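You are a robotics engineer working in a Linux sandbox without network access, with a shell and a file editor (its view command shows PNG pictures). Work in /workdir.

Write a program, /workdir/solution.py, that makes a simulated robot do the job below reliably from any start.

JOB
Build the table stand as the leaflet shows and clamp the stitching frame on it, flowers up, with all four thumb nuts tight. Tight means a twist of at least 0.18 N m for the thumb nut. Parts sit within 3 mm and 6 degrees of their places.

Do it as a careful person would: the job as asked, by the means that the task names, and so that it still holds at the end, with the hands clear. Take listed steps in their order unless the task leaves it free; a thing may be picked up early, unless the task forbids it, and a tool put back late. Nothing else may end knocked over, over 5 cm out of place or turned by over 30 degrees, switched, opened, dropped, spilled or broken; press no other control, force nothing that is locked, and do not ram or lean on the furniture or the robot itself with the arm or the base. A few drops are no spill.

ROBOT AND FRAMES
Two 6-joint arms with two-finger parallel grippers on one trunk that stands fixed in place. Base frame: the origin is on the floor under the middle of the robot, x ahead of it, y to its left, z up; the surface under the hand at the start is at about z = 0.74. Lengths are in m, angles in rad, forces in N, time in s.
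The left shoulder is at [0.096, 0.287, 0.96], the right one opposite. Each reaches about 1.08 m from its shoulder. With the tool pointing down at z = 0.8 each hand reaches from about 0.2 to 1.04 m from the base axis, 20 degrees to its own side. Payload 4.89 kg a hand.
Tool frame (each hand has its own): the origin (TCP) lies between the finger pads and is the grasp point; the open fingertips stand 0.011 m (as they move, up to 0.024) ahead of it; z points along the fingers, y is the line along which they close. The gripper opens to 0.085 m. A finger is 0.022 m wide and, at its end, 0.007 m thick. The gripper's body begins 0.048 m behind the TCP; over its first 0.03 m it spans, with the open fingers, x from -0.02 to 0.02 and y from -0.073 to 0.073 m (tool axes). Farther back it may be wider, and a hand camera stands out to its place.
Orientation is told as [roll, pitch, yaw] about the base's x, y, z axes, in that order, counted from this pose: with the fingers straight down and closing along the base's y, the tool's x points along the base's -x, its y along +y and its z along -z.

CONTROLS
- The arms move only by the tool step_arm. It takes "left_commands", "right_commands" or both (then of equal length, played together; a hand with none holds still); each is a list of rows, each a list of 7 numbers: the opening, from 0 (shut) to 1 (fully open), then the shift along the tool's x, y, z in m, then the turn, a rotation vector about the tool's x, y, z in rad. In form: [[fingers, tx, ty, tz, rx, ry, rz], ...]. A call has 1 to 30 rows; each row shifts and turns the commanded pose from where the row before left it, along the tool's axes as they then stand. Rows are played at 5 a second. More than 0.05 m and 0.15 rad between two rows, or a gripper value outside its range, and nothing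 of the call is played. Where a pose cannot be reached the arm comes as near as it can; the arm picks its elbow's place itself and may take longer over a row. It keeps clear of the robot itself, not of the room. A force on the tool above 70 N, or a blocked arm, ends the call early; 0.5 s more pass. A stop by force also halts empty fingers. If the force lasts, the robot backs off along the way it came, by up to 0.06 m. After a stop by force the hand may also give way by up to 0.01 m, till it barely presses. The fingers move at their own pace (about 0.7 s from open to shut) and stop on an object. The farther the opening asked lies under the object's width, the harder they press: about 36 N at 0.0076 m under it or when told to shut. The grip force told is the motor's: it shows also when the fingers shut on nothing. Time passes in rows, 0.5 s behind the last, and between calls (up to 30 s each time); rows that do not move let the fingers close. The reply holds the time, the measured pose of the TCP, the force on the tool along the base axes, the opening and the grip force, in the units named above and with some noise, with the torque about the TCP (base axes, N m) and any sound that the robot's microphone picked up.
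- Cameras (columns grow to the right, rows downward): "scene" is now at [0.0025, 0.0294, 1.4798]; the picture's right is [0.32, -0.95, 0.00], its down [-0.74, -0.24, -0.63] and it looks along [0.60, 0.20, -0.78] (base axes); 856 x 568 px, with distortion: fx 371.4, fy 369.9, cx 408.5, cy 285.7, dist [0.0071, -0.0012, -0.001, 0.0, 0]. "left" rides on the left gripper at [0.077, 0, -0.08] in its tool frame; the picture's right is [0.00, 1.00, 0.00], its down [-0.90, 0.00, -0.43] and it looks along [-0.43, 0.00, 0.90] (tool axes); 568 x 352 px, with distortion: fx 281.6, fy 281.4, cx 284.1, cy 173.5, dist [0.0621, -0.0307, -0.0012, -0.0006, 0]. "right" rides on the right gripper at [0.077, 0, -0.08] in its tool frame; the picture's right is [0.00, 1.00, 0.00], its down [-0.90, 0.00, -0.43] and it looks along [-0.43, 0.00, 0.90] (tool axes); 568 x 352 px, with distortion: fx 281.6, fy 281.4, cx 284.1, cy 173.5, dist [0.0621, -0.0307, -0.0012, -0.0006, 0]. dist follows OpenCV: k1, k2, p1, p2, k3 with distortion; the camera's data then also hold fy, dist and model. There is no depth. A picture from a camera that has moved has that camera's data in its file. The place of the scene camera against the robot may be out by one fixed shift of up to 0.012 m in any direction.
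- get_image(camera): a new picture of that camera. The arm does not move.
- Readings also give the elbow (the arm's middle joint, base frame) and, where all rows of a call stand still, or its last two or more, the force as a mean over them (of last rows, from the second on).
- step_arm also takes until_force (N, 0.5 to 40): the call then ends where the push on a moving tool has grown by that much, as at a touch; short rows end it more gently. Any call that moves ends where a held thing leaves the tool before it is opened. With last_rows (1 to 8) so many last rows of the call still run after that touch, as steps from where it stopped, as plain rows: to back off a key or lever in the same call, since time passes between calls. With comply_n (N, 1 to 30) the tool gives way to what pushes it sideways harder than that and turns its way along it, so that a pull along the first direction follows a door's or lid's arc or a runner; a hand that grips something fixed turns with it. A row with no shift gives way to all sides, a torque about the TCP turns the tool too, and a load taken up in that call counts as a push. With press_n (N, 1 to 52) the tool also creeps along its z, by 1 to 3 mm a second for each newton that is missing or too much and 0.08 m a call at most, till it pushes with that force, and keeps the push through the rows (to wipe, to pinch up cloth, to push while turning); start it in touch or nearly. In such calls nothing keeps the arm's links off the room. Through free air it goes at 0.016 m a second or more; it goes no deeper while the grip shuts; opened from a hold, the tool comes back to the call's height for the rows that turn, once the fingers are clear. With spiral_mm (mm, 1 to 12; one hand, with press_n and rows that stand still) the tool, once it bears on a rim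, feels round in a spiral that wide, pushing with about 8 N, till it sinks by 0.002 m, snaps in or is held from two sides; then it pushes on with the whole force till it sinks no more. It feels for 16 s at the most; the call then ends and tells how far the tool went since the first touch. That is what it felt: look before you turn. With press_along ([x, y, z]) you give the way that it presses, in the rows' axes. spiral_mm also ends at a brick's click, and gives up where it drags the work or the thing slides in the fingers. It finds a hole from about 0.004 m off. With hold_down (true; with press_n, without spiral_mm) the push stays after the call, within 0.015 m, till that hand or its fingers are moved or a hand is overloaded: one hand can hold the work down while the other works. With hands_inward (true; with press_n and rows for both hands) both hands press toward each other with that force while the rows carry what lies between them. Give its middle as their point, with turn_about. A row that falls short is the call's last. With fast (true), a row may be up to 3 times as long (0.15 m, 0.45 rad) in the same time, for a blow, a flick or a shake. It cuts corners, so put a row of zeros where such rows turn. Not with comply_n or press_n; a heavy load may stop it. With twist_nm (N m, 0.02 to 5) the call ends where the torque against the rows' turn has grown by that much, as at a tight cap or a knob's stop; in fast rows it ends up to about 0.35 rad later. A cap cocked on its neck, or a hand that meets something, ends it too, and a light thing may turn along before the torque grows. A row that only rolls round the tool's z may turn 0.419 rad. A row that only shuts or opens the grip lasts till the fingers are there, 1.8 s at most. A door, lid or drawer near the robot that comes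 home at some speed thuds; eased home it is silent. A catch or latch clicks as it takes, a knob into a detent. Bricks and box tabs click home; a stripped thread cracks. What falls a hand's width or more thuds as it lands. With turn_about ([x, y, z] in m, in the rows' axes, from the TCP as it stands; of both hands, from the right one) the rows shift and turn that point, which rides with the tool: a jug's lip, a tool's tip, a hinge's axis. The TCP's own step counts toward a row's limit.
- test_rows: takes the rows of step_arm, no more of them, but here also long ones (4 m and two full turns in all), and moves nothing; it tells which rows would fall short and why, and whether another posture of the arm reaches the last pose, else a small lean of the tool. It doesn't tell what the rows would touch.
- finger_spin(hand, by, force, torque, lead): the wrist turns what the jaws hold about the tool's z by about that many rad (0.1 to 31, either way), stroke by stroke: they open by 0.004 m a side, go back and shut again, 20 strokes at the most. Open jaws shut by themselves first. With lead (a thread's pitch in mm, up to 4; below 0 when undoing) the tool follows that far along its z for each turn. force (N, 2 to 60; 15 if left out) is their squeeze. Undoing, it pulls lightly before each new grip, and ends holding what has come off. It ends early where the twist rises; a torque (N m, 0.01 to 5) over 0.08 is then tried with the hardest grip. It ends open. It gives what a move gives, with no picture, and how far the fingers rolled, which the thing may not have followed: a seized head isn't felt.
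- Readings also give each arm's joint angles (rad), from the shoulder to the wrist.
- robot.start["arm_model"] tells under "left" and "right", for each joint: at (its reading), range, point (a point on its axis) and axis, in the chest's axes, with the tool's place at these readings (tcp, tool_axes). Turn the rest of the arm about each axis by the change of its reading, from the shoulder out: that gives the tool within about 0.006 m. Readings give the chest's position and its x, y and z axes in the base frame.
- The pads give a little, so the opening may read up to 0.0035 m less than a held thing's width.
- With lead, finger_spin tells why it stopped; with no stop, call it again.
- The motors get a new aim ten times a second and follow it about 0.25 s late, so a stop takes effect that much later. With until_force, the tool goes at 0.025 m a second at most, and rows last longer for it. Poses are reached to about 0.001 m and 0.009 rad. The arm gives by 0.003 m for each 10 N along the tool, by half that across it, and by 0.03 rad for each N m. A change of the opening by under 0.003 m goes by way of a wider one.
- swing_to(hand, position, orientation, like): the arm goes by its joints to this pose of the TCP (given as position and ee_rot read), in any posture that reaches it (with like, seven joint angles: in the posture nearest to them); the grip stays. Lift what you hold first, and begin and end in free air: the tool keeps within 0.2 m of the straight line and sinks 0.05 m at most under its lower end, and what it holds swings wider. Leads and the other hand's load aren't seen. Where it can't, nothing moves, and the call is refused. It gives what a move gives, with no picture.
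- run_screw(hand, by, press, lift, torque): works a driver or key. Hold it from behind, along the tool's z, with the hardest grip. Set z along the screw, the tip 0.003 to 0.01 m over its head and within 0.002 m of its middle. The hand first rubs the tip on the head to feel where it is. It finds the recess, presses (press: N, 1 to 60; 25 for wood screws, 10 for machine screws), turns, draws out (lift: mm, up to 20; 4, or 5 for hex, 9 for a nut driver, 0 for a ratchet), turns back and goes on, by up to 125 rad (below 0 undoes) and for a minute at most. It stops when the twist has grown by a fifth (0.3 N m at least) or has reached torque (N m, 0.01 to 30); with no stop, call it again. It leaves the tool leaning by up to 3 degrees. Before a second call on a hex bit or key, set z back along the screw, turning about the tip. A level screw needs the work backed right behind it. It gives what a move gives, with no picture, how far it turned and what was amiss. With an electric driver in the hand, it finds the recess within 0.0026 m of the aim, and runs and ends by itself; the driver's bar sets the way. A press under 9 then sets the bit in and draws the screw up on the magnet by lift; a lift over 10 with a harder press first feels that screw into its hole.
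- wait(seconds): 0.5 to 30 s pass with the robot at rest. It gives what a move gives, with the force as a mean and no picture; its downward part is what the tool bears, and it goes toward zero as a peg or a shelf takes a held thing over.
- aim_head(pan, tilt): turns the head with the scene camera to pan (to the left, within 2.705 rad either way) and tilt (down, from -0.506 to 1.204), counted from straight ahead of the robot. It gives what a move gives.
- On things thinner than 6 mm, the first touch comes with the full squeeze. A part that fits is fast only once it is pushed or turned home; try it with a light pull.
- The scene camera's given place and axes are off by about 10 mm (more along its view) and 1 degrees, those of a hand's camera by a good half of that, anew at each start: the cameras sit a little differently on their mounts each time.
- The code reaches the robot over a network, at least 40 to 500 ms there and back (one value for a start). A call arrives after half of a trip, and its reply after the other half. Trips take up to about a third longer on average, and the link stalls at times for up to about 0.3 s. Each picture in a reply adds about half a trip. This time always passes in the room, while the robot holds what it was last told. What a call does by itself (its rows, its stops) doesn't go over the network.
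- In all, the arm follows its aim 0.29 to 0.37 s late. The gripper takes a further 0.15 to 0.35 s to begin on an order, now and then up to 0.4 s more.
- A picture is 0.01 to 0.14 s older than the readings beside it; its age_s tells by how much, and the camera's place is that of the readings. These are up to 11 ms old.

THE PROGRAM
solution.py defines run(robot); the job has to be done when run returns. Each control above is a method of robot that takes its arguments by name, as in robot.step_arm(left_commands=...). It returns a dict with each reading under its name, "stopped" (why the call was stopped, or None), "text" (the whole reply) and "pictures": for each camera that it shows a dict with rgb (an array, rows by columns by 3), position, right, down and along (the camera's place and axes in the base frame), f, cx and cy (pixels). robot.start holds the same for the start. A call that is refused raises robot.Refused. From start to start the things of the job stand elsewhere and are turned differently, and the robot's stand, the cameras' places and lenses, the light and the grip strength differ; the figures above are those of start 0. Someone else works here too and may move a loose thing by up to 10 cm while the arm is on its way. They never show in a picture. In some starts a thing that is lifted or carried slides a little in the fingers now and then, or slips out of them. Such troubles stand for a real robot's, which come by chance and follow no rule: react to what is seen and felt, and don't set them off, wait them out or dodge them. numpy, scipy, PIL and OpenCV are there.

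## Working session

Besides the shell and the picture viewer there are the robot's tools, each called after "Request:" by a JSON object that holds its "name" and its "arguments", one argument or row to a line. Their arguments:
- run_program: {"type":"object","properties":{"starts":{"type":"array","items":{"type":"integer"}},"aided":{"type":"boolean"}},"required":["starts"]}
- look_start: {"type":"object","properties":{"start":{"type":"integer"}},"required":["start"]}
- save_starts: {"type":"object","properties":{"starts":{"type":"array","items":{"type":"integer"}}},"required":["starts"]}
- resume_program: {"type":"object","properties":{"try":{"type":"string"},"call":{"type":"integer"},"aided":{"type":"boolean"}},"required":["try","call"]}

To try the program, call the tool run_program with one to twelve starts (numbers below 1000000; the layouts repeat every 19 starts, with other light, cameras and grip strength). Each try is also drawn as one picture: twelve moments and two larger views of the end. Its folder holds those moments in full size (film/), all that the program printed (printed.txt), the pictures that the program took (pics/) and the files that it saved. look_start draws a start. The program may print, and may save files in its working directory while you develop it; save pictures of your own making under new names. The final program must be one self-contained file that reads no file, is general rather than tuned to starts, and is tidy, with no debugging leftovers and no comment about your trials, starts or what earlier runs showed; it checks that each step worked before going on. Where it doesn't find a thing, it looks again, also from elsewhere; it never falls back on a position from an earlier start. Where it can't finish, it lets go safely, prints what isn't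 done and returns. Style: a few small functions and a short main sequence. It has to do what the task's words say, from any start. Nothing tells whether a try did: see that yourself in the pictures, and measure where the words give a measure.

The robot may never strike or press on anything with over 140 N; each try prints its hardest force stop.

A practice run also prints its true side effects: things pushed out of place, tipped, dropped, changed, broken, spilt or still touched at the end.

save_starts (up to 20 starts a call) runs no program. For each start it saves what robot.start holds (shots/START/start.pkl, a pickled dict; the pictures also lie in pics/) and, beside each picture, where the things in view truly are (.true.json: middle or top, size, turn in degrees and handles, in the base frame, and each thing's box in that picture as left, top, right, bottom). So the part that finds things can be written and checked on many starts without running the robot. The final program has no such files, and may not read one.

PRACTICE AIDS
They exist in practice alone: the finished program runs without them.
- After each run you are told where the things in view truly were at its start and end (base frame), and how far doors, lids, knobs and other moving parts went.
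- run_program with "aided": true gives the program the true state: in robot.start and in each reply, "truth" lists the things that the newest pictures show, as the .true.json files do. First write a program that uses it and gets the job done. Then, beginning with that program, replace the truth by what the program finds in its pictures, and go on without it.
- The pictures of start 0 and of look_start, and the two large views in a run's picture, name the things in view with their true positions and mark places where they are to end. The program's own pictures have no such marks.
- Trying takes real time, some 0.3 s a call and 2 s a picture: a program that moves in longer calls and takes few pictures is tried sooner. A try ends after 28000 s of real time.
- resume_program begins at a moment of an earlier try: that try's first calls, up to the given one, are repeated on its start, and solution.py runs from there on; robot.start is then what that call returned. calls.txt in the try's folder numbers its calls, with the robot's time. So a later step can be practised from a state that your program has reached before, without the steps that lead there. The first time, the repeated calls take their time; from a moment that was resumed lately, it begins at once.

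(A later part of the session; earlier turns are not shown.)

```bash
cd /workdir; cat src/d_arm.py src/e_plan.py
```

```text
# ---------------------------------------------------------------- arms

class Setback(Exception):
    """A step did not work."""


class Arm:
    """One arm: its readings, the pose last asked of it, and what it holds."""

    def __init__(self, robot, side):
        self.robot, self.side, self.sign = robot, side, 1 if side == 'left' else -1
        self.foot = np.add(robot.start['chest position'], robot.start['arm_model'][side]['point'][0])
        self.bias = robot.start[f'{side}_position'] - (camera_pose(robot.start['pictures'][side]) @ inv(MOUNT))[:3, 3]
        self.note(robot.start)
        self.aim, self.doubt, self.opening, self.parked = self.tool, 0.25, 0.085, False
        self.load, self.gripped, self.troubles = None, 0, []
        self.camera = Camera(robot.start['pictures'][side])
        self.park = pose((0.36, self.sign * 0.66, 1.08)) @ DOWN

    def note(self, reply):
        place, turn, self.force, self.torque, self.width = (
            np.array(reply[f'{self.side}_{key}']) for key in ('position', 'ee_rot', 'force', 'ft_torque', 'gripper_width'))
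        self.tool, self.stopped = pose(place - self.bias, Rotation.from_euler('xyz', turn).as_rotvec()) @ DOWN, reply['stopped']
        self.time, self.reply = reply['time_s'], reply  # dev

    def call(self, control, **arguments):
        try:
            self.note(getattr(self.robot, control)(**arguments))
        except self.robot.Refused as refusal:
            raise Setback(f'{control} was refused: {refusal}') from None

    def posture(self, T):
        """For tool poses: the reach to spare, the wrist's roll, the arm's heading, and its joints from the hand to the elbow."""
        x, z = T[..., :3, 0], T[..., :3, 2]
        wrist = T[..., :3, 3] - 0.242 * z - self.foot
        heading = np.arctan2(wrist[..., 1], wrist[..., 0]) + self.sign * np.arcsin(0.134 / np.maximum(norm(wrist[..., :2], axis=-1), 0.14))
        left = level(heading + np.pi / 2)
        out = unit(cross(z, left))
        knee = wrist - 0.1 * out
        end = knee + self.sign * 0.134 * left
        far = norm(end, axis=-1)
        bend = np.arccos(np.clip((0.425 ** 2 + far ** 2 - 0.392 ** 2) / (2 * 0.425 * far), -1, 1))[..., None]
        elbow = 0.425 * unit(np.cos(bend) * end + np.sin(bend) * cross(end, left))
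        spare = np.min([0.817 - far, far - 0.2, 0.3 - 0.3 * abs((z * left).sum(-1))], 0)
        roll = np.arctan2(-(x * cross(out, z)).sum(-1), -(x * out).sum(-1))
        return spare, roll, heading, np.stack([wrist + 0.07 * z, wrist - 0.02 * z, knee - 0.02 * out, end, elbow], -2) + self.foot

    def spare(self, T):
        spare, roll = self.posture(T)[:2]
        return np.minimum(spare, 0.5 * (3.0 - abs(roll)))

    def between(self, start, end, step=0.048, turn=0.13):
        """Poses from start to end on a straight line, with the wrist never rolling through its limit."""
        ends = []
        for T in (start, end):
            axis = np.cross(-UP, T[:3, 2])
            lean = unit(axis) * np.arctan2(norm(axis), -T[2, 2])
            about = sum(self.posture(T)[1:3])
            ends.append(np.r_[T[:3, 3], lean[:2], about + wrap(turn_of(pose(turn=-lean) @ T @ DOWN)[2] - about)])
        way = ends[1] - ends[0]
        count = int(max(norm(way[:3]) / step, (norm(way[3:5]) + abs(way[5])) / turn)) + 1
        return [pose(c[:3], (*c[3:5], 0)) @ pose(turn=UP * c[5]) @ DOWN for c in np.linspace(*ends, count + 1)[1:]]

    def play(self, poses, **options):
        """Send the tool through these poses; False if the move was stopped."""
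        for k in range(0, len(poses), 30):
            rows = []
            for T in poses[k:k + 30]:
                step, self.aim = inv(self.aim) @ T, T
                rows.append(np.round([self.opening / 0.085, *step[:3, 3], *turn_of(step)], 7).tolist())
            self.call('step_arm', **{f'{self.side}_commands': rows}, **options)
            dev_trace(self, poses[k:k + 30], options)  # dev
            if self.stopped:
                log('   stopped', self.stopped[:100], self.force, pp(self.tool), self.width)
                self.take_up()
                if self.load and not self.holds_on():
                    raise Setback(f'the {self.load.kind} slipped out')
                if 'blocked' in self.stopped:
                    raise Setback(f'the {self.side} arm is blocked')
                return False
            if norm((self.tool - self.aim)[:3, 3]) > 0.025 and 'press_n' not in options:
                self.take_up()
                raise Setback(f'the {self.side} arm fell short')
        return True

    def holds_on(self):
        return min(0.6 * self.gripped, 0.003) < self.width < self.gripped + 0.004

    def take_up(self):
        """After a stop or a move that the robot steered, the aim is where the tool is, less what the arm gives."""
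        self.aim = shifted(self.tool, -0.00015 * (self.force + self.tool[:3, 2] * (self.tool[:3, 2] @ self.force)))
        self.doubt = 0.25

    def settle(self):
        self.call('wait', seconds=1)
        self.take_up()

    def move(self, *targets, step=0.048, **options):
        """Move through free air and come to rest. The longer the way, the more of the miss is taken into the aim."""
        poses = [self.aim]
        for target in targets:
            poses += self.between(poses[-1], target, step)
        self.doubt += 0.01 + (2 * norm(poses[-1][:3, 3] - poses[0][:3, 3])) ** 2
        if not self.play(poses[1:] + poses[-1:] * 2, **options):
            raise Setback(f'the {self.side} arm was stopped: {self.stopped}')
        miss, share = inv(self.aim) @ self.tool, self.doubt / (self.doubt + 0.3)
        log('      miss', (self.tool - self.aim)[:3, 3] * 1000, np.degrees(turn_of(self.tool @ inv(self.aim))), round(share, 2), level=2)
        if norm(miss[:3, 3]) > 0.004 or norm(turn_of(miss)) > 0.012:
            self.take_up()
        else:
            self.aim, self.doubt = self.aim @ pose(miss[:3, 3] * share), self.doubt * (1 - share)

    def grip(self, opening):
        self.opening = opening
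        self.play([self.aim])

    def look(self, masked=None):
        view = View(self.robot.get_image(camera=self.side)['pictures'][self.side], self.camera, float(self.width), masked)
        log('      mount', pp(inv(self.tool) @ view.tool, 2), level=2)
        dev_view(view, self.side)  # dev
        return view

    def looking(self, eye, target, heading=0.0):
        """The tool pose from which the camera looks at the target."""
        along = unit(np.subtract(target, eye))
        right = unit(np.cross(level(heading), along))
        T = pose(eye)
        T[:3, :3] = np.c_[right, np.cross(along, right), along]
        return T @ inv(MOUNT)

    def room(self, poses, openings, things, enough, least):
        """How far hand and arm keep from the table and the things at these tool poses; no closer look below `least`."""
        joints = self.posture(poses)[3]
        links, gap = np.linspace(joints[:, :-1], joints[:, 1:], 7), enough
        for points, radius in ((links[:, :, :2].reshape(-1, 3), 0.057), (links[:, :, 2:].reshape(-1, 3), 0.075)):
            gap = min(gap, points[:, 2].min() - TABLE - radius, *(thing.gap_from(points, radius + enough) - radius for thing in things))
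        for T, opening in zip(poses, openings):
            if gap < least:
                break
            hand = Thing('hand', T, gripper(round(opening * 1000)))
            gap = min(gap, hand.low[2] - TABLE + 0.001, *(hand.gap_to(thing, gap) for thing in things))
        return gap

    def carried(self, T):
        """What the hand holds, as it would stand at this tool pose."""
        return Thing(self.load.kind, T @ self.load.T)

    def is_free(self, poses, things):
        """Whether arm, hand and load pass these poses well above the table and clear of the things."""
        loads = [self.carried(T) for T in poses if self.load]
        return (min([poses[:, 2, 3].min() - 0.025] + [load.low[2] for load in loads]) > TABLE + 0.045
                and self.room(poses, itertools.repeat(max(self.width, self.opening)), things, 0.013, 0.012) > 0.012
                and all(load.gap_to(thing, 0.013) > 0.012 for load in loads for thing in things))

    def leant(self, T):
        """The pose, with the fingers leant away from the shoulder as far as it takes to be within reach."""
        axis, place = unit(np.cross(T[:3, 3] - self.foot, UP)), pose(T[:3, 3])
        poses = (place @ pose(turn=axis * angle) @ inv(place) @ T for angle in np.arange(0, 0.6, 0.05))
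        return next((S for S in poses if self.posture(S)[0] > 0.012), T)

    def travel(self, target, things):
        """Go up, across and down to the target, no higher than the things on the way ask for."""
        lowest = min(self.aim[2, 3], target[2, 3])
        for height in np.arange(lowest, 1.25, 0.02):
            up, over = (self.leant(shifted(T, UP * (height - T[2, 3]))) if height > T[2, 3] else T for T in (self.aim, target))
            way = np.array([up] + self.between(up, over, 0.02, 0.15))
            if self.is_free(way, things):
                log('   travel', self.side, round(height, 3), 'spare', self.posture(way)[0].min().round(3), level=2)
                return self.move(*[T for T in (up, over) if height > lowest], target)
        raise Setback(f'no free way for the {self.side} arm')


# ---------------------------------------------------------------- choosing grips

# A grip: its point (mm), the axis it closes along, the width there, how far the fingertips reach past the point,
# how far the hand is set towards the camera's side so that the part's end shows, and what speaks against it.
Grip = collections.namedtuple('Grip', 'point axis width bite offset cost', defaults=[0, 0])
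# A part: how deep it goes in (mm), how many turns of it are alike, what it goes on, its grips,
# and the ways it can lie (roll and pitch in degrees), the most upright first.
Part = collections.namedtuple('Part', 'depth turns base grips rests')
PARTS = {
    'dish': Part(6, 2, 'board', [Grip((0, 0, 18), 1, 41.9, 7)] + [Grip((38.3 * s, 0, 19), 0, 3, 7, cost=0.6) for s in BOTH] +
                 [Grip((0, 19.5 * s, 19), 1, 3, 7, cost=0.6) for s in BOTH], [(0, 0), (90, 0), (180, 0)]),
    'pincushion': Part(13, 24, 'board', [Grip((0, 0, 24), 0, 40, 5.5)], [(0, 0), (45.4, 0), (90, 0), (122, 0), (180, 0)]),
    'leg': Part(15, 4, 'board', [Grip((0, 0, 93), k, 24, 14) for k in (0, 1)], [(0, 0), (90, 0)]),
    'side bar': Part(43, 1, 'leg', [Grip((0, 0, 8), 0, 39, 5, 15)], [(0, 0), (180, 0)]),
    'frame': Part(8, 1, 'side bar', [Grip((0, 67 * y, 9), 1, 16, 4, 40) for y in BOTH], [(0, 0)]),
    'toe clamp': Part(27, 1, 'leg', [Grip((0, 9, 11), 0, 24, 6), Grip((0, 0, 14), 1, 46, 5, cost=0.6), Grip((0, -10, 16), 0, 24, 3.5, cost=0.9)],
                      [(0, 0), (0, 90), (0, -90), (-90, 0), (180, 0)]),
    'thumb nut': Part(7, 24, 'leg', [Grip((0, 0, 11), 0, 25.5, 6)], [(0, 0), (90, 0), (180, 0)]),
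    'chart post': Part(15, 2, 'board', [Grip((0, 0, 149), 1, 14, 7), Grip((0, 0, 105), 0, 16, 7, cost=0.6)], [(90, 0)]),
    'card': Part(12, 2, 'chart post', [Grip((0, 0, 54), 1, 1.5, 10)], [(90, 0)]),
}
TALL, WIDE = ('leg', 'chart post', 'card'), ('side bar', 'frame')
TILTS = np.radians([0, 6, -6, 12, -12, 18, -18, 25, -25, 35, -35, 45, -45, 55, -55, 64, -64])
Move = collections.namedtuple('Move', 'cost arm hold width opening goal')


def resting(kind, rest, z):
    """The pose of a part that lies so on a surface at this height, its middle over the origin."""
    T = pose(turn=Rotation.from_euler('xy', rest, degrees=True).as_rotvec())
    corners = carry(T, SHAPES[kind].corners)
    return shifted(T, (*-(T[:3, :3] @ SHAPES[kind].middle)[:2], z - corners[:, 2].min()))


def shows_tip(shape, hold):
    """Whether the hand's camera sees the lower end of a part that is held so."""
    return (shape.entries((hold @ MOUNT)[:3, 3], shape.solids[0][1][0] + 0.003 * UP).min(1) > 1).any()


@functools.lru_cache(100)
def holds(kind, down, tilt):
    """Tool poses, in the part's frame, that grip it with the fingers closing level; each with its width and its cost."""
    down, found = np.array(down), []
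    for grip in PARTS[kind].grips:
        axes = [np.eye(3)[grip.axis]]
        if kind in ROUND:
            first = np.arctan2(down[0], -down[1])
            axes = [level(first + a) for a in np.arange(12 if abs(down[2]) > 0.95 else 1) * np.pi / 12]
        for y in (sign * axis for axis in axes for sign in BOTH if abs(axis @ down) < 0.2):
            z = unit(down - y * (down @ y))
            nearest = np.eye(3)[np.argmax(abs(z))] * np.sign(z[np.argmax(abs(z))])
            z = nearest if nearest @ z > 0.97 else z
            T = pose((grip.point + np.cross(y, z) * grip.offset) / 1000)
            T[:3, :3] = np.c_[np.cross(y, z), y, z]
            height = np.max((1000 * SHAPES[kind].corners - grip.point) @ down)
            most = (height - 2.5 - 11 * abs(np.sin(tilt))) / np.cos(tilt)
            for bite in set(np.minimum((grip.bite, grip.bite - 7 * abs(np.sin(tilt))), most)):
                hold = T @ pose(turn=(0, tilt, 0)) @ pose(UP * (bite / 1000 - fingertip(grip.width / 1000)))
                found.append((hold, grip.width / 1000, grip.cost + 0.5 * (kind in TIPS and not shows_tip(SHAPES[kind], hold))))
    return found


def backed(T, by):
    return T @ pose(-UP * by)


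def alike(kind, goal):
    """The poses in which the part looks the same as at the goal."""
    return np.array([goal @ mm(yaw=360 * k / PARTS[kind].turns) for k in range(PARTS[kind].turns)])


def sits(part, T):
    """Whether the part is at this pose; a nut may be anywhere along its thread, and a card leans."""
    shift, turn = part.middle - Thing(part.kind, T).middle, turn_of(inv(T) @ part.T)
    shift *= {'thumb nut': (1, 1, 0.4), 'card': 0.6}.get(part.kind, 1)
    return norm(shift) < 0.003 and norm(turn[:2] if part.kind in ROUND else turn) < 0.1


class Planner:
    """Finds grips and moves among things that stay where they are."""

    def __init__(self, arms, things):
        self.arms, self.things, self.strains = arms, things, {}

    def strain(self, arm, T, kind, at, width, opening):
        """What speaks against gripping or letting go of a part at a pose with the tool at T; inf if it can't be done."""
        key = arm.side, opening, *np.round(T, 3).ravel()
        if key not in self.strains:
            part, self.strains[key] = Thing(kind, at), np.inf
            poses = np.array([T, T] + [backed(T, by) for by in (0.03, 0.06, 0.1)] + [shifted(T, UP * by) for by in (0.03, 0.06, 0.1, 0.14)])
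            spare = min(arm.spare(poses[:6]).min(), arm.spare(shifted(T, UP * (0.925 - part.low[2]))) + 0.02)
            if spare > 0.008 and Thing('hand', T, gripper(round(opening * 1000))).gap_to(part, 0.001) > 0.0005:
                near = [thing for thing in self.things if thing.is_near(part, 0.3)]
                gap = arm.room(poses, [width] + [opening] * 4 + [width] * 4, near, 0.01, 0.0015)
                if gap > 0.0015:
                    self.strains[key] = 0.6 * (1 - gap / 0.01) ** 2 + 10 * max(0, 0.05 - spare) + 0.8 * lean_of(T)
                    self.strains[key] += 0.25 * sum(is_close(T, other) for other in arm.troubles)
        return self.strains[key]

    def move(self, kind, start, goals):
        """The easiest way to take a part from this pose to one of the goals, or None."""
        easiest, bound = None, np.inf
        steepest = 0.03 if kind == 'thumb nut' and goals[0, 2, 3] > TABLE + 0.1 else 1.15
        for tilt, arm in itertools.product(TILTS, self.arms):
            ways = holds(kind, tuple(-start[2, :3]), tilt)
            for hold, width, cost in sorted(ways, key=lambda way: (start @ way[0])[:3, 0] @ (arm.foot - start[:3, 3]) > 0):
                ends, cost = goals @ hold, cost + 0.1 * (arm.sign < 0)
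                least = np.where(-ends[:, 2, 2] > np.cos(steepest), 0.8 * lean_of(ends), np.inf)
                if cost + 0.8 * lean_of(start @ hold) + least.min() >= bound:
                    continue
                narrow = self.strain(arm, start @ hold, kind, start, width, width + 0.009)
                if cost + narrow + least.min() >= bound:
                    continue
                pick, opening = min((narrow + 0.15, width + 0.009),
                                    (self.strain(arm, start @ hold, kind, start, width, width + 0.018), width + 0.018))
                spare, roll = arm.posture(ends)[:2]
                for k in np.argsort(abs(roll)):
                    if spare[k] > 0.008 and cost + pick + least[k] < bound:
                        total = cost + pick + self.strain(arm, ends[k], kind, goals[k], width, width + 0.008)
                        if total < bound:
                            easiest, bound = Move(total, arm, hold, width, opening, goals[k]), total - 0.04
        return easiest

    def relays(self, part, spots, height):
        """Moves that lay the part at one of these spots of the table, no less upright than it is, and never on a thin peg."""
        spots = [spot for spot in spots if all(thing.gap_from(np.array([[*spot, height]]), 0.05) > 0.045 for thing in self.things)]
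        for rest, spot in itertools.product(PARTS[part.kind].rests[part.kind == 'pincushion':], spots[:14]):
            lying = resting(part.kind, rest, height)
            for yaws in np.radians([[0, 30], [60, 90], [120, 150]]) if lying[2, 2] > part.T[2, 2] - 0.3 else ():
                stops = [Thing(part.kind, pose((*spot, 0), UP * yaw) @ lying) for yaw in (*yaws, *yaws + np.pi)]
                stops = [alike(part.kind, stop.T) for stop in stops if all(stop.gap_to(thing) > 0.01 for thing in self.things)]
                if stops and (move := self.move(part.kind, part.T, np.concatenate(stops))):
                    yield move

    def relay(self, part, goals, spots, height):
        """The best move to the table from which the part can go on to one of the goals; failing that,
        one that leaves it more nearly upright; or None."""
        options = [(-np.inf, None)]
        spots = sorted(spots, key=lambda spot: norm(spot - part.middle[:2]) + norm(spot - goals[0, :2, 3]))
        for move in itertools.islice(self.relays(part, spots, height), 12):
            if onward := self.move(part.kind, move.goal, goals):
                options.append((-move.cost - 1.5 * onward.cost, move))
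                if onward.cost < 0.6:
                    break
            elif move.goal[2, 2] > part.T[2, 2] + 0.3:
                options.append((-10 - move.cost, move))
        return best(options)[1]


# Where the parts go, in the leaflet's order, from the middle of the board's underside; y points away from the dish.
STEPS = [
    ('dish', [mm(-40, -112, 16)]),
    ('pincushion', [mm(55, -112, 9)]),
    ('leg', [mm(x, y, 7) for x, y in POSTS]),
    ('side bar', [mm(119.5 * x, 0, 112, 90 - 90 * x) for x in BOTH]),
    ('frame', [mm(0, 0, 124)]),
    ('toe clamp', [mm(x, np.sign(y) * 86, 128, 90 - 90 * np.sign(y)) for x, y in POSTS]),
    ('thumb nut', [mm(x, y, 148) for x, y in POSTS]),
    ('chart post', [mm(0, 122, 7)]),
    ('card', [mm(0, 122, 152)]),
]
```

```bash
cd /workdir; cat src/f_bench.py
```

```text
# ---------------------------------------------------------------- knowing where things are

LOOSE = {'frame': 1, 'side bar': 2, 'dish': 1, 'pincushion': 1, 'holder': 1, 'toe clamp': 4, 'thumb nut': 4}
AREA = (0.25, -0.5), (1.1, 0.85)


class Bench:
    """The two arms and what is known of the things on the table."""

    def __init__(self, robot):
        self.arms = [Arm(robot, side) for side in ('left', 'right')]
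        self.board = Thing('board', np.eye(4))
        self.all = [self.board, Thing('leaflet', np.eye(4))]
        for rack, *contents in RACKS:
            self.all.append(rack := Thing(*rack))
            for kind, seat in contents:
                self.all.append(Thing(kind, seat, on=rack, seats={rack: seat}))
        self.all += [Thing(kind, np.eye(4)) for kind, count in LOOSE.items() for _ in range(count)]
        self.lost, self.spots = [thing for thing in self.all if not thing.on], []
        self.arm, self.held = self.arms[0], None

    def known(self, *without):
        """The things whose places are known, but for these and what rides on them."""
        gone = [*self.lost, *without]
        return [thing for thing in self.all if thing not in gone and thing.on not in gone and thing is not self.held]

    def mounted(self, kind, place):
        """The part of this kind that sits at this place of the stand, or None."""
        there = (self.board.T @ place)[:3, 3]
        return next((t for t in self.known() if t.on is self.board and t.kind == kind and norm(t.T[:3, 3] - there) < 0.02), None)

    def whole(self, base):
        """A thing and what rides on it, as one."""
        riders = [(thing.shape, inv(base.T) @ thing.T) for thing in self.all if thing.on is base]
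        return Thing(base.kind, base.T, joined([(base.shape, np.eye(4))] + riders) if riders else base.shape)

    def shift(self, base, T):
        change = T @ inv(base.T)
        for thing in self.all:
            if base in (thing, thing.on):
                thing.move_to(change @ thing.T)

    def lose(self, thing):
        thing.on = None
        self.lost += [thing] * (thing not in self.lost)

    def found(self, thing, T):
        self.shift(thing, T)
        self.lost.remove(thing)

    def go(self, target, arm=None):
        (arm or self.arm).travel(target, [thing for thing in self.all if thing is not self.held])

    def use(self, arm):
        """Take the other arm out of the way."""
        for other in self.arms:
            if other is not arm and not other.parked:
                self.go(other.park, other)
            other.parked = other is not arm
        self.arm = arm
        return arm

    def survey(self, arm):
        """Pictures of this arm's half of the table from high up."""
        views, rows = [], [(0.45, 0), (0.58, 0.06), (0.68, 0.15)]
        self.use(arm).opening = 0 if arm.load else 0.085
        for y, order in zip((0.15 + 0.43 * arm.sign, 0.13 + 0.15 * arm.sign), (1, -1)):
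            for x, ahead in rows[::order]:
                self.go(arm.looking((x, y, 1.15), (x + ahead, y, TABLE)))
                views.append(arm.look(arm.load))
        return views

    def circle(self, arm, point):
        """Pictures of a place from four sides."""
        views, toward = [], unit((arm.foot - point) * (1, 1, 0))
        self.use(arm).opening = 0 if arm.load else 0.085
        for turn, back in ((-1.9, 0.12), (-0.6, 0.2), (0.6, 0.06), (1.9, 0.12)):
            heading = np.arctan2(-toward[1], -toward[0]) + turn
            for k, height in itertools.product(np.arange(0, 0.4, 0.02), (1.06, 1.12, 1.18)):
                eye = point * (1, 1, 0) + k * toward - back * level(heading) + UP * height
                T = arm.looking(eye, point + 0.3 * k * toward - 0.02 * level(heading), heading)
                if arm.spare(T) > 0.02 and arm.is_free(T[None], self.known()):
                    self.go(T)
                    views.append(arm.look(arm.load))
                    break
        return views

    def find_board(self, camera, views):
        """The bare board, as a camera shows it that is still to be corrected."""
        found = []
        for T in itertools.islice(Mosaic(views, *AREA).guesses(self.board.shape, pose(UP * TABLE), (), np.pi / 2, 3), 4):
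            board = fit(Thing('board', T), views, reaches=(12, 8, 6, 4, 3), camera=camera)
            found.append((likeness(board, views), board.T))
            camera.fix = np.eye(4)
        log('  board', [(round(s, 2), pp(T)) for s, T in found])
        return best(found + [(0, None)])

    def calibrate(self, arm):
        """Survey the table, and correct the hand camera by the board's edges, seen from all sides."""
        views, first = self.survey(arm), self.board in self.lost
        for view in views:
            arm.camera.learn_tint(view)
        score, T = self.find_board(arm.camera, views) if first else (1, self.board.T)
        if score < 0.45:
            raise Setback('the board is not found')
        near, spread = self.circle(arm, T[:3, 3] + 0.011 * UP), (0.02, 0.02, 0.003 * first, 0, 0, 0.1)
        board = fit(Thing('board', T), near, spread, reaches=(16, 12, 8, 6, 4), camera=arm.camera)
        board = max((Thing('board', board.T @ mm(yaw=90 * k)) for k in range(4)), key=lambda thing: likeness(thing, near))
        fit(board, views + near, spread, reaches=(4, 3, 2, 2, 2), camera=arm.camera)
        log('  calibrated', arm.side, pp(board.T), round(likeness(board, near), 2), pp(arm.camera.fix))
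        if likeness(board, near) < 0.7:
            arm.camera.fix = np.eye(4)
            self.lose(self.board)
            raise Setback('the board is not where it was seen')
        if first:
            self.found(self.board, board.T)
        for view in views + near:
            del view.labels
        return views + near

    def rests(self, kind, thorough):
        """The ways in which a thing may lie on the table, in the holder, on the board or on the frame's cloth."""
        ways = PARTS[kind].rests if kind in PARTS and (thorough or kind == 'pincushion') else [(0, 0)]
        heights = [0] + [0.022] * (thorough and kind in PARTS)
        heights += [0.127] * (thorough and kind in PARTS and any(thing.kind == 'frame' and thing.on for thing in self.all))
        places = [*itertools.product(ways, heights)] + [((0, 0), 0.007)] * (kind == 'pincushion')
        return [resting(kind, way, self.board.T[2, 3] + height) for way, height in places]

    def sight(self, thing, views, spread=FLAT):
        """How well and where the pictures show a thing near its believed pose; a card's lean in its slot is left out."""
        seen = self.whole(thing) if thing is self.board else thing
        others = self.known(thing) if thing is self.board else [other for other in self.known() if other is not thing]
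        fits = []
        for lean in (0, -0.035, 0.035, -0.07, 0.07) if thing.kind == 'card' else (0,):
            score, T = best_fit(seen, [thing.T @ pose(turn=(lean, 0, 0))], views, spread, others)
            fits.append((score, T @ pose(turn=(-lean, 0, 0))))
        return best(fits)

    def recall(self, part, views):
        """Look for a lost part in and over the seats that it came from or was to go to."""
        others, fits = self.known(), [(0.5, None, None, None)]
        for base, seat in part.seats.items():
            there = Thing(part.kind, base.T @ seat)
            if base in others and not any(other.kind == part.kind and other.overlaps(there) for other in others):
                starts = [shifted(there.T, UP * z) @ pose(turn=(lean, 0, 0))
                          for z in np.arange(0, PARTS[part.kind].depth + 4, 5) / 1000 for lean in (0, -0.06, 0.06)]
                score, T = best_fit(there, starts, best_views(there, views, others, 3), FREE, others)
                log('  recall', part.kind, base.kind, round(score, 2), pp(inv(there.T) @ T))
                fits.append((score - 30 * max(0, norm((T - there.T)[:2, 3]) - 0.002), T, base, there.T))
        _, T, base, seated = best(fits)
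        if base:
            self.found(part, T)
            if sits(part, seated):
                part.on = base
                part.move_to(seated)

    def seek(self, views, thorough):
        """Look for the lost things in these pictures."""
        mosaic = Mosaic(views, *AREA)
        for kind in dict.fromkeys(thing.kind for thing in self.all if thing in self.lost):
            for thing in [thing for thing in self.lost if thing.kind == kind]:
                self.recall(thing, views)
            if lost := [thing for thing in self.lost if thing.kind == kind]:
                outline, least = (LEAFLET_FOOT, 0.25) if kind == 'leaflet' else (SHAPES[kind], 0.45 + 0.05 * thorough)
                found = mosaic.search(self.whole(lost[0]), outline, self.rests(kind, thorough), self.known(), len(lost), least)
                for thing, seen in zip(lost, found):
                    self.found(thing, seen.T)
        return mosaic

    def get_to_know(self):
        """Correct both cameras, then find every thing and the places of the table where a part may be set down."""
        views = []
        for arm in self.arms:
            views += keep_trying(lambda: self.calibrate(arm), lambda: arm.settle(), 3)
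        self.spots = self.seek(views, False).bare_spots()
        if self.lost:
            self.seek(views, True)
        self.spots += [thing.middle[:2] for thing in self.known() if thing.kind in PARTS and not thing.on]

    def shows(self, thing, views):
        """The pictures that should show the thing best; none if even these would show little of it."""
        others = [other for other in self.known() if other is not thing]
        near = best_views(thing, views, others, 3)
        edges = near and len(thing.shape.edges_from(thing.own(near[0].T[:3, 3])))
        return near if near and len(near[0].shown(thing, others)) > 0.25 * edges + 12 else []

    def review(self, views):
        """Drop from the known things those that these pictures should show but don't, and look for them anew."""
        for thing in sorted(self.known(), key=lambda thing: bool(thing.on)):
            if thing.on is not self.board and thing in self.known() and (near := self.shows(thing, views)):
                score, T = self.sight(thing, near)
                log('  review', thing.kind, round(score, 2), pp(inv(thing.T) @ T))
                if score > (0.2 if thing.kind == 'leaflet' else 0.3 if thing.on else 0.42):
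                    self.shift(thing, T)
                else:
                    self.lose(thing)
        if self.lost:
            self.seek(views, True)

    def look_again(self, kind):
        """Look round the hand's place, and over the whole table if the stand or a part of this kind is still missing."""
        first = self.arm
        views = self.circle(first, first.tool[:3, 3] * (1, 1, 0) + UP * TABLE)
        self.review(views)
        if any(thing.kind in (kind, 'board') and thing is not self.held for thing in self.all if thing not in self.known()):
            self.review(views + [view for arm in sorted(self.arms, key=lambda arm: arm is first) for view in self.survey(arm)])
        self.use(first)
        if self.board in self.lost:
            raise Setback('the stand is not found')


def keep_trying(action, remedy, times):
    """Do the action; after each setback apply the remedy and do it anew."""
    for attempt in range(times):
        try:
            if attempt:
                remedy()
            return action()
        except Setback as setback:
            log('SETBACK', str(setback)[:150])
            if attempt == times - 1:
                raise
```

```bash
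cd /workdir; cat src/g_job.py
```

```text
# ---------------------------------------------------------------- measuring from close by

def measure(bench, part, view):
    """Correct a lying part's pose; True if it was about right. A card is seen edge on, which tells nothing along it."""
    spin = 0.2 * (part.kind not in ROUND or lean_of(part.T) > 0.2)
    score, T = bench.sight(part, [view], (0.004, 0.004, 0, 0, 0, spin))
    log('  seen', round(score, 2), pp(inv(part.T) @ T))
    dev_fit(part, T, bench.known(part))  # dev
    if score < 0.35:
        raise Setback(f'the {part.kind} is not where it was')
    before = part.T
    part.move_to(T @ pose((inv(T) @ before)[:3, 3] * (part.kind == 'card', 0, 0)))
    return sits(part, before)


def measure_in_hand(arm, view, jolted=False):
    """Correct where the held part sits in the fingers; False if it is not seen there. It is taken to have slid,
    or to have turned as well, only where that fits clearly better. A tall part hangs plumb unless it was jolted,
    and its slide is felt; a leg that is held by its stud may have turned round that."""
    held, fits = arm.carried(view.tool), []
    roll, yaw = 0.04 if held.kind == 'frame' else 0.002, 0.1 if arm.width < 0.6 * arm.gripped else 0.003
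    for slide, pitch in [(0, 0), (0, 0.05)][:1 + jolted] if held.kind in TALL else [(0, 0), (0.003, 0), (0.003, 0.05)]:
        changes = itertools.product((0, 1.5 * slide, 3 * slide), (0, -3 * pitch, 3 * pitch))
        starts = [shifted(view.tool, -UP * down) @ pose(turn=(0, turn, 0)) @ arm.load.T for down, turn in set(changes)]
        fits.append(best_fit(held, starts, [view], (0.002, 0.0002, slide, roll, pitch, yaw), (), view.tool))
    trust, sideways = 1.02 if jolted else 1.09, [norm((T @ inv(arm.load.T) - view.tool)[:2, 3]) for _, T in fits]
    score, T = fits[np.argmax([score / trust ** k / (1 + (sideways[k] / 0.005) ** 4) for k, (score, _) in enumerate(fits)])]
    log('  in hand', round(score, 2), pp(inv(view.tool) @ T @ inv(arm.load.T)), 'of', *[round(s, 2) for s, _ in fits])
    dev_fit(held, T, [])  # dev
    if score > 0.35 and held.kind != 'card':
        arm.load.move_to(inv(view.tool) @ T)
        if held.kind in TIPS:
            measure_tip(arm, view)
    return score > 0.35


def measure_tip(arm, view):
    """Correct the held part's swing in the fingers by its lower end alone, if that shows."""
    tip, lever = Thing(arm.load.kind, view.tool @ arm.load.T, TIPS[arm.load.kind]), norm(arm.load.T[:3, 3])
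    starts = [view.tool @ pose(turn=(0, swing / lever, 0)) @ arm.load.T for swing in np.linspace(-0.005, 0.005, 9)]
    score, T = best_fit(tip, starts, [view], (0, 0, 0, 0.0003 / lever, 0.002 / lever, 0), (), view.tool, (2, 2, 2))
    log('  tip', round(score, 2), len(view.shown(tip, ())), (inv(view.tool) @ T - arm.load.T)[:3, 3] * 1000)
    dev_fit(tip, T, [])  # dev
    if score > 0.5:
        arm.load.move_to(inv(view.tool) @ T)


def measure_stand(bench, view, hiding=()):
    """Correct the stand's pose; False if it is not where it was."""
    others = [*bench.known(bench.board), *hiding]
    stand = fit(bench.whole(bench.board), [view], (0.001, 0.001, 0, 0, 0, 0.005), others, (6, 4, 3, 2, 2))
    score = likeness(stand, [view], others)
    log('  stand', round(score, 2), len(view.shown(stand, others)), pp(inv(bench.board.T) @ stand.T, 2))
    if score > 0.33:
        bench.shift(bench.board, stand.T)
    else:
        bench.lose(bench.board)
    return score > 0.33


def measure_seat(bench, view, held, seat):
    """The seat's pose in the room, by the edges of just those parts that take the held one."""
    kind, goal = PARTS[held.kind].base, Thing(held.kind, bench.board.T @ seat)
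    bases = [thing for thing in bench.known() if thing.kind == kind and thing.is_near(goal, 0.005)]
    base = Thing(kind, bench.board.T, joined([(thing.shape, inv(bench.board.T) @ thing.T) for thing in bases], 0.003))
    others = [thing for thing in bench.known() if thing not in bases] + [held]
    fit(base, [view], (0.0003, 0.0003, 0, 0, 0, 0.02 if kind == 'chart post' else 0.001), others, (3, 2, 2))
    log('  seat', round(likeness(base, [view], others), 2), len(view.shown(base, others)), pp(inv(goal.T) @ base.T @ seat, 2))
    return base.T @ seat


def is_seen_sitting(bench, part, views):
    """Whether the pictures show the part at the pose that it is believed to have."""
    spin = 0.1 * (part.kind not in ROUND)
    fits = [bench.sight(part, views, spread) for spread in ((0.002, 0.002, 0, 0, 0, spin), (0.002, 0.002, 0.003, 0.05, 0.05, spin))]
    score, T = fits[int(fits[1][0] > 1.3 * fits[0][0])]
    log('  placed', part.kind, round(score, 2), pp(inv(part.T) @ T), 'of', *[round(s, 2) for s, _ in fits])
    dev_fit(part, T, bench.known(part))  # dev
    return score > 0.4 and sits(Thing(part.kind, T), part.T)


# ---------------------------------------------------------------- feeling a part into its seat

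TIGHT, TWIST = 0.19, 0.27


def feel_slide(arm, T, depth):
    """Touch the rim beside the opening with the load; gives how far that has slid down in the fingers."""
    rim = shifted(T, UP * depth + 0.004 * T[:3, 1])
    arm.move(shifted(rim, UP * 0.036))
    force = arm.force
    arm.play(arm.between(arm.aim, shifted(rim, -0.01 * UP), 0.002) + [shifted(rim, -0.01 * UP)] * 2, until_force=3)
    slide = arm.tool[2, 3] - 0.0003 * (arm.force - force)[2] - rim[2, 3] if arm.stopped else 0
    log('    slide', round(slide * 1000, 1), arm.force - force, bool(arm.stopped), arm.time)
    arm.play([shifted(arm.aim, UP * 0.004)])
    return slide


def peck(arm, T, depth, tries):
    """Dip the load into its opening, where that was seen and round about; gives the tool's end pose once it goes in."""
    across, along = 0.0005 * T[:3, 1], (0.0005 + 0.005 * norm(arm.load.T[:3, 3])) * np.cross(T[:3, 1], UP)
    force, steps = (3, [*range(-2, 6), 5.5, 5.5]) if arm.load.kind == 'card' else (25, [-1, 1, 3.3, 5.5, 5.5])
    for k in range(tries):
        here = shifted(T, np.sqrt(k) * (along * np.cos(2.4 * k) + across * np.sin(2.4 * k)))
        arm.move(shifted(here, UP * (depth + 0.003)), step=0.02)
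        here = shifted(here, (here - arm.tool)[:3, :3] @ arm.load.T[:3, 3] * (1, 1, 0))
        dip, torque = [shifted(here, UP * (depth - z / 1000)) for z in steps], arm.torque
        arm.play(dip, until_force=force)
        sunk, cocked = T[2, 3] + depth - arm.tool[2, 3], arm.load.kind in WIDE and norm(arm.torque - torque) > 0.13
        log('    peck', k, pp(pose(-T[:3, 3]) @ arm.tool @ inv(T) @ pose(T[:3, 3]), 2), 'F', arm.force, 'M', arm.torque - torque, arm.time)
        if sunk > 0.0033 and not cocked:
            return here
        T = shifted(T, UP * max(0, -sunk - 0.001))
    arm.play([shifted(arm.aim, UP * (arm.tool - arm.aim)[2, 3])])


def spiral(arm, T, depth):
    """Feel round on the rim for the opening; gives the tool's end pose if the load sinks in."""
    arm.move(shifted(T, UP * (max(depth, arm.tool[2, 3] - T[2, 3]) + 0.0015)), step=0.01)
    arm.play([arm.aim] * 2, press_n=9, spiral_mm=4, press_along=(-arm.aim[2, :3]).tolist())
    arm.take_up()
    log('    spiral', pp(pose(-T[:3, 3]) @ arm.tool @ inv(T) @ pose(T[:3, 3]), 2), arm.force, arm.time, tail(arm.reply))
    if arm.tool[2, 3] < T[2, 3] + depth - 0.003:
        return shifted(arm.aim, UP * (T - arm.aim)[2, 3])


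def lower(arm, T, depth):
    """Lower the load till it sits with the tool at T; False if it sticks much higher up, or if nothing bears it."""
    end, deeper = shifted(T, -0.002 * UP), shifted(T, -0.009 * UP)
    for force in (8, 18):
        arm.play(arm.between(arm.aim, end, 0.003) + [end] * 2, until_force=force)
        log('    lower', pp(pose(-T[:3, 3]) @ arm.tool @ inv(T) @ pose(T[:3, 3]), 2), arm.force, arm.torque, arm.time, bool(arm.stopped))
        if arm.tool[2, 3] < T[2, 3] + 0.002:
            break
    borne = arm.stopped or arm.force[2] > 2.5 or not arm.play(arm.between(arm.aim, deeper, 0.0015) + [deeper] * 2, until_force=3)
    log('    borne', bool(borne), (arm.tool - T)[2, 3] * 1000)
    return bool(borne) and arm.tool[2, 3] < T[2, 3] + 0.4 * depth


def find_opening(arm, T, depth):
    """The tool's end pose once the load has entered its seat, or None. A wide load would only cock in a spiral."""
    if arm.load.kind in WIDE:
        return peck(arm, T, depth, 9)
    end = peck(arm, T, depth, 6)
    return spiral(arm, T, depth) if end is None else end


def insert(arm, T, depth):
    """Bring the load into a seat of this depth, with the tool to end at about T; False if it does not go in."""
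    end = find_opening(arm, T, depth)
    return end is not None and lower(arm, end, depth)


def rock_in(arm, T, depth):
    """Dip one corner of the card into the slot, slide it to the slot's end, and only then lower the other corner."""
    corners = [T @ arm.load.T @ mm(x=45 * side, yaw=90 - 90 * side) for side in BOTH]
    _, tilted, along = best((arm.spare(S := corner @ pose(turn=(0, 0.17, 0)) @ inv(corner) @ T), S, corner[:3, 0]) for corner in corners)
    end = find_opening(arm, shifted(tilted, -0.004 * along), depth)
    if end is None:
        return False
    aside = np.cross(UP, along) * (np.cross(UP, along) @ (end - tilted)[:3, 3])
    way = [shifted(S, aside + 0.002 * along + UP * (depth - 0.0055)) for S in (tilted, T)]
    arm.play(arm.between(arm.aim, way[0], 0.002) + arm.between(*way, 0.002), until_force=8)
    log('    rocked', arm.force, arm.torque)
    return lower(arm, shifted(T, aside), depth)


def spin(arm):
    """Run a loose nut two and a half turns down; False if it stops before that."""
    arm.call('finger_spin', hand=arm.side, by=15.5, force=15, torque=TWIST, lead=1)
    arm.take_up()
    arm.opening = float(arm.width)
    log('    spin', pp(arm.tool), arm.force, arm.width, arm.time, tail(arm.reply))
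    if 'nothing' in (arm.stopped or ''):
        raise Setback('the thumb nut has left the fingers')
    return not arm.stopped


def start_thread(arm, T, depth):
    """Set the nut on the stud and run it down to just over the clamp; False if no stud is felt."""
    arm.move(shifted(T, UP * (depth + 0.003)), step=0.01)
    force = arm.force
    arm.play([shifted(T, UP * (depth - z / 1000)) for z in (0, 2, 3.5, 3.5, 3.5)])
    log('    on stud', (arm.tool - T)[:3, 3] * 1000, arm.force - force)
    if (arm.tool - arm.aim)[2, 3] + 0.0003 * (arm.force - force)[2] < 0.0014:
        return False
    arm.play([shifted(T, UP * (depth - 0.002))] * 2)
    if spin(arm):
        arm.move(shifted(T, UP * 0.003))
        spin(arm)
    return True


# ---------------------------------------------------------------- picking and putting

def reach_for(bench, part, move):
    """Look at the part from close by and bring the open fingers round it; gives the tool's pose there."""
    arm = bench.use(move.arm)
    arm.opening = move.opening
    bench.go(backed(part.T @ move.hold, 0.075))
    if part.on is bench.board:
        if not measure_stand(bench, arm.look()):
            raise Setback('the stand is not where it was')
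    elif not measure(bench, part, arm.look()):
        arm.move(backed(part.T @ move.hold, 0.075))
        measure(bench, part, arm.look())
    T = part.T @ move.hold
    arm.move(backed(T, 0.05), T, until_force=8)
    return T


def grip(part, move):
    move.arm.grip(0)
    log('  gripped', round(float(move.arm.width) * 1000, 1), 'of', move.width * 1000, move.arm.force, move.arm.time, move.arm.reply.get(move.arm.side + '_finger_force'))
    if not max(move.width - 0.004, 0.0007) < move.arm.width < move.width + 0.003:
        raise Setback(f'the {part.kind} is not in the grip')


def pick(bench, part, move):
    """Grip the part and lift it off."""
    arm, T = move.arm, reach_for(bench, part, move)
    miss = pose((inv(T) @ arm.tool)[:3, 3] * (1, 0, 1), turn_of(inv(T) @ arm.tool) * (0, 1, 0))
    grip(part, move)
    bench.held, part.on = part, None
    arm.load, arm.gripped = Thing(part.kind, inv(move.hold @ miss)), float(arm.width)
    arm.move(shifted(arm.aim, UP * 0.03), step=0.011)


def draw_back(arm, opening):
    arm.grip(opening)
    arm.move(backed(arm.aim, 0.025), backed(arm.aim, 0.085), step=0.03)


def let_go(bench, T, on=None):
    """Leave the held part at this pose and draw back."""
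    arm, part = bench.arm, bench.held
    part.move_to(T)
    arm.load, bench.held, part.on = None, None, on
    draw_back(arm, max(arm.gripped + 0.008, float(arm.width)))


def line_up(bench, seat, depth, jolted):
    """Hold the part over its seat and measure both, anew if the stand has moved or the part has slid;
    gives the tool's end pose."""
    arm = bench.arm
    for _ in range(4):
        before = arm.load.T
        bench.go(shifted(bench.board.T @ seat @ inv(before), UP * (depth + 0.06)))
        view = arm.look()
        if not measure_stand(bench, view, [arm.carried(view.tool)]):
            bench.look_again('board')
            continue
        if not measure_in_hand(arm, view, jolted) and arm.load.kind not in TALL:
            raise Setback(f'the {arm.load.kind} is not seen in the hand')
        T = dev_offset(measure_seat(bench, view, arm.carried(view.tool), seat)) @ inv(arm.load.T)
        slide = feel_slide(arm, T, depth) if arm.load.kind in TALL else 0
        if abs(slide) < 0.003:
            return shifted(T, UP * slide)
        arm.load.move_to(inv(T) @ shifted(T @ before, -slide * UP))
    raise Setback(f'the {arm.load.kind} cannot be lined up')


def put(bench, seat):
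    """Fit the held part into its seat on the stand, and see that it sits there."""
    arm, part = bench.arm, bench.held
    depth, feel = PARTS[part.kind].depth / 1000, {'thumb nut': start_thread, 'card': rock_in}.get(part.kind, insert)
    part.seats = {**part.seats, bench.board: seat}
    if not any(feel(arm, line_up(bench, seat, depth, attempt > 0), depth) for attempt in range(4)):
        raise Setback(f'the {part.kind} does not go in')
    let_go(bench, shifted(bench.board.T @ seat, UP * 0.002 * (part.kind == 'thumb nut')), bench.board)
    if not is_seen_sitting(bench, part, bench.circle(arm, part.middle) if part.kind == 'card' else [arm.look()]):
        bench.lose(part)
        raise Setback(f'the {part.kind} does not sit in its place')


def set_down(bench, goal):
    """Put the held part on the table, or back into its rack."""
    arm = bench.arm
    for attempt in range(3):
        bench.go(shifted(goal @ inv(arm.load.T), UP * 0.04))
        measure_in_hand(arm, arm.look(), attempt > 0)
        if insert(arm, goal @ inv(arm.load.T), 0.012):
            break
    let_go(bench, goal)


def recover(bench, kind):
    """After a setback: free the hand, look at the place again, and put back what is still held."""
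    arm = bench.arm
    arm.settle()
    arm.troubles.append(arm.tool)
    if arm.load and arm.holds_on():
        arm.move(shifted(arm.aim, UP * 0.045), step=0.01)
    else:
        if bench.held:
            bench.lose(bench.held)
        arm.load = bench.held = None
        draw_back(arm, min(max(arm.opening, float(arm.width) + 0.008), 0.085))
    bench.look_again(kind)
    if bench.held:
        set_down(bench, bench.held.T)


# ---------------------------------------------------------------- the job

def choose(bench, kind, place):
    """The part of this kind that is easiest to move, its move, and whether that ends at the place or on the table.
    One that lies in the way at the place comes first."""
    goals = alike(kind, bench.board.T @ place)
    parts = [thing for thing in bench.known() if thing.kind == kind and thing.on is not bench.board]
    parts = [part for part in parts if part.is_near(Thing(kind, goals[0]), 0.02)] or parts
    planners = {part: Planner(bench.arms, bench.known(part)) for part in parts}
    moves = [(-move.cost, part, move) for part in parts if (move := planners[part].move(kind, part.T, goals))]
    if moves:
        return *best(moves)[1:], True
    for part in parts:
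        if move := planners[part].relay(part, goals, bench.spots, bench.board.T[2, 3]):
            return part, move, False
    raise Setback(f'no {kind} can be taken')


def mount(bench, kind, place):
    """Take a part of this kind to this place of the stand, by way of the table if it needs another grip."""
    for _ in range(4):
        if part := bench.mounted(kind, place):
            return part
        part, move, direct = choose(bench, kind, place)
        seat = inv(bench.board.T) @ move.goal
        log(kind, pp(place, 0), direct, round(move.cost, 2), move.arm.side, pp(part.T), pp(inv(move.hold)), round(move.opening, 3), '' if direct else pp(move.goal))
        pick(bench, part, move)
        dev_drop(bench, seat); dev_fake(bench)  # dev
        if direct:
            put(bench, seat)
        else:
            set_down(bench, move.goal)
    raise Setback(f'no grip takes the {kind} to its place')


def visit(bench, part):
    """Bring the open fingers round a part that is on the stand; gives the move and the tool's pose."""
    move = Planner(bench.arms, bench.known(part)).move(part.kind, part.T, part.T[None])
    if not move:
        raise Setback(f'the {part.kind} on the stand cannot be reached')
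    log('visit', part.kind, round(move.cost, 2), move.arm.side)
    return move, reach_for(bench, part, move)


def square_up(bench, clamp):
    """Straighten a loose clamp on its stud by gripping it once."""
    move, _ = visit(bench, clamp)
    grip(clamp, move)
    draw_back(move.arm, move.width + 0.008)


def twist(nut, move, T, torque):
    """Turn the nut by up to half a turn with the hardest grip; True if it resists with this torque."""
    arm = move.arm
    arm.move(T @ pose(turn=UP * (arm.posture(T)[1] - 1.5)))
    grip(nut, move)
    before = arm.tool  # dev
    arm.play([arm.aim @ pose(turn=UP * angle) for angle in np.linspace(0.1, 3, 30)], twist_nm=torque)
    resists = 'torque grew' in (arm.stopped or '')
    log('TW', torque, resists, 'by %.2f' % turn_of(inv(before) @ arm.tool)[2], arm.force, arm.torque[2])
    arm.grip(move.width + 0.01)
    return resists


def tighten(bench, nut, place):
    """Turn a nut that is on its stud down till it is tight, then a little more if the grip is strong enough."""
    nut.move_to(bench.board.T @ place @ mm(z=1))
    move, T = visit(bench, nut)
    bench.lose(nut)
    if not any(twist(nut, move, T, TIGHT) for _ in range(8)):
        raise Setback('the nut does not get tight')
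    twist(nut, move, T, TWIST)
    dev_twist(move.arm, T)  # dev
    bench.found(nut, bench.board.T @ place)
    nut.on = bench.board
    draw_back(move.arm, move.arm.opening)


def fasten(bench, kind, place):
    """Run a nut down this stud, straighten the clamp under it, and make it tight."""
    nut = mount(bench, kind, place)
    square_up(bench, min((t for t in bench.known() if t.kind == 'toe clamp'), key=lambda t: norm(t.middle - nut.middle)))
    tighten(bench, nut, place)


def build(bench, left):
    """Work through the steps, and strike each off once it is done."""
    if not dev_restore(bench):  # dev
        bench.get_to_know()
    for kind, places in STEPS:
        step = fasten if kind == 'thumb nut' else mount
        for place in sorted(places, key=lambda T: -norm((bench.board.T @ T)[:3, 3] - bench.arms[0].foot)):
            if RESUME and bench.mounted(kind, place): left.remove(kind); continue  # dev
            dev_save(bench, kind)  # dev
            if kind == STOP_AT: raise Setback('stop')  # dev
            keep_trying(lambda: step(bench, kind, place), lambda: recover(bench, kind), 6)
            left.remove(kind)
    dev_save(bench, kind)  # dev
    dev_end(bench)  # dev


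def inspect(bench):
    """The parts that pictures from all sides do not show in their places."""
    views = bench.circle(bench.arms[0], bench.board.middle + 0.07 * UP)
    bench.shift(bench.board, bench.sight(bench.board, views)[1])
    parts = [(part, bench.shows(part, views)) for part in bench.known() if part.on is bench.board]
    return [part.kind for part, near in parts if near and not any(is_seen_sitting(bench, part, [view]) for view in near)]


def withdraw(bench):
    """Put back what is held, and take both hands clear."""
    with contextlib.suppress(Setback):
        bench.arm.settle()
        if bench.held:
            bench.arm.move(shifted(bench.arm.aim, UP * 0.045), step=0.01)
            set_down(bench, bench.held.T)
        draw_back(bench.arm, min(float(bench.arm.width) + 0.008, 0.085))
    with contextlib.suppress(Setback):
        bench.use(None)


def run(robot):
    robot = dev_start(robot)  # dev
    bench = Bench(robot)
    left = [kind for kind, places in STEPS for _ in places]
    try:
        build(bench, left)
        left = inspect(bench)
    except Setback as setback:
        print('stopped:', setback)
    withdraw(bench)
    print('not done: ' + ', '.join(left) if left else 'the stand is built and the frame is clamped')
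```

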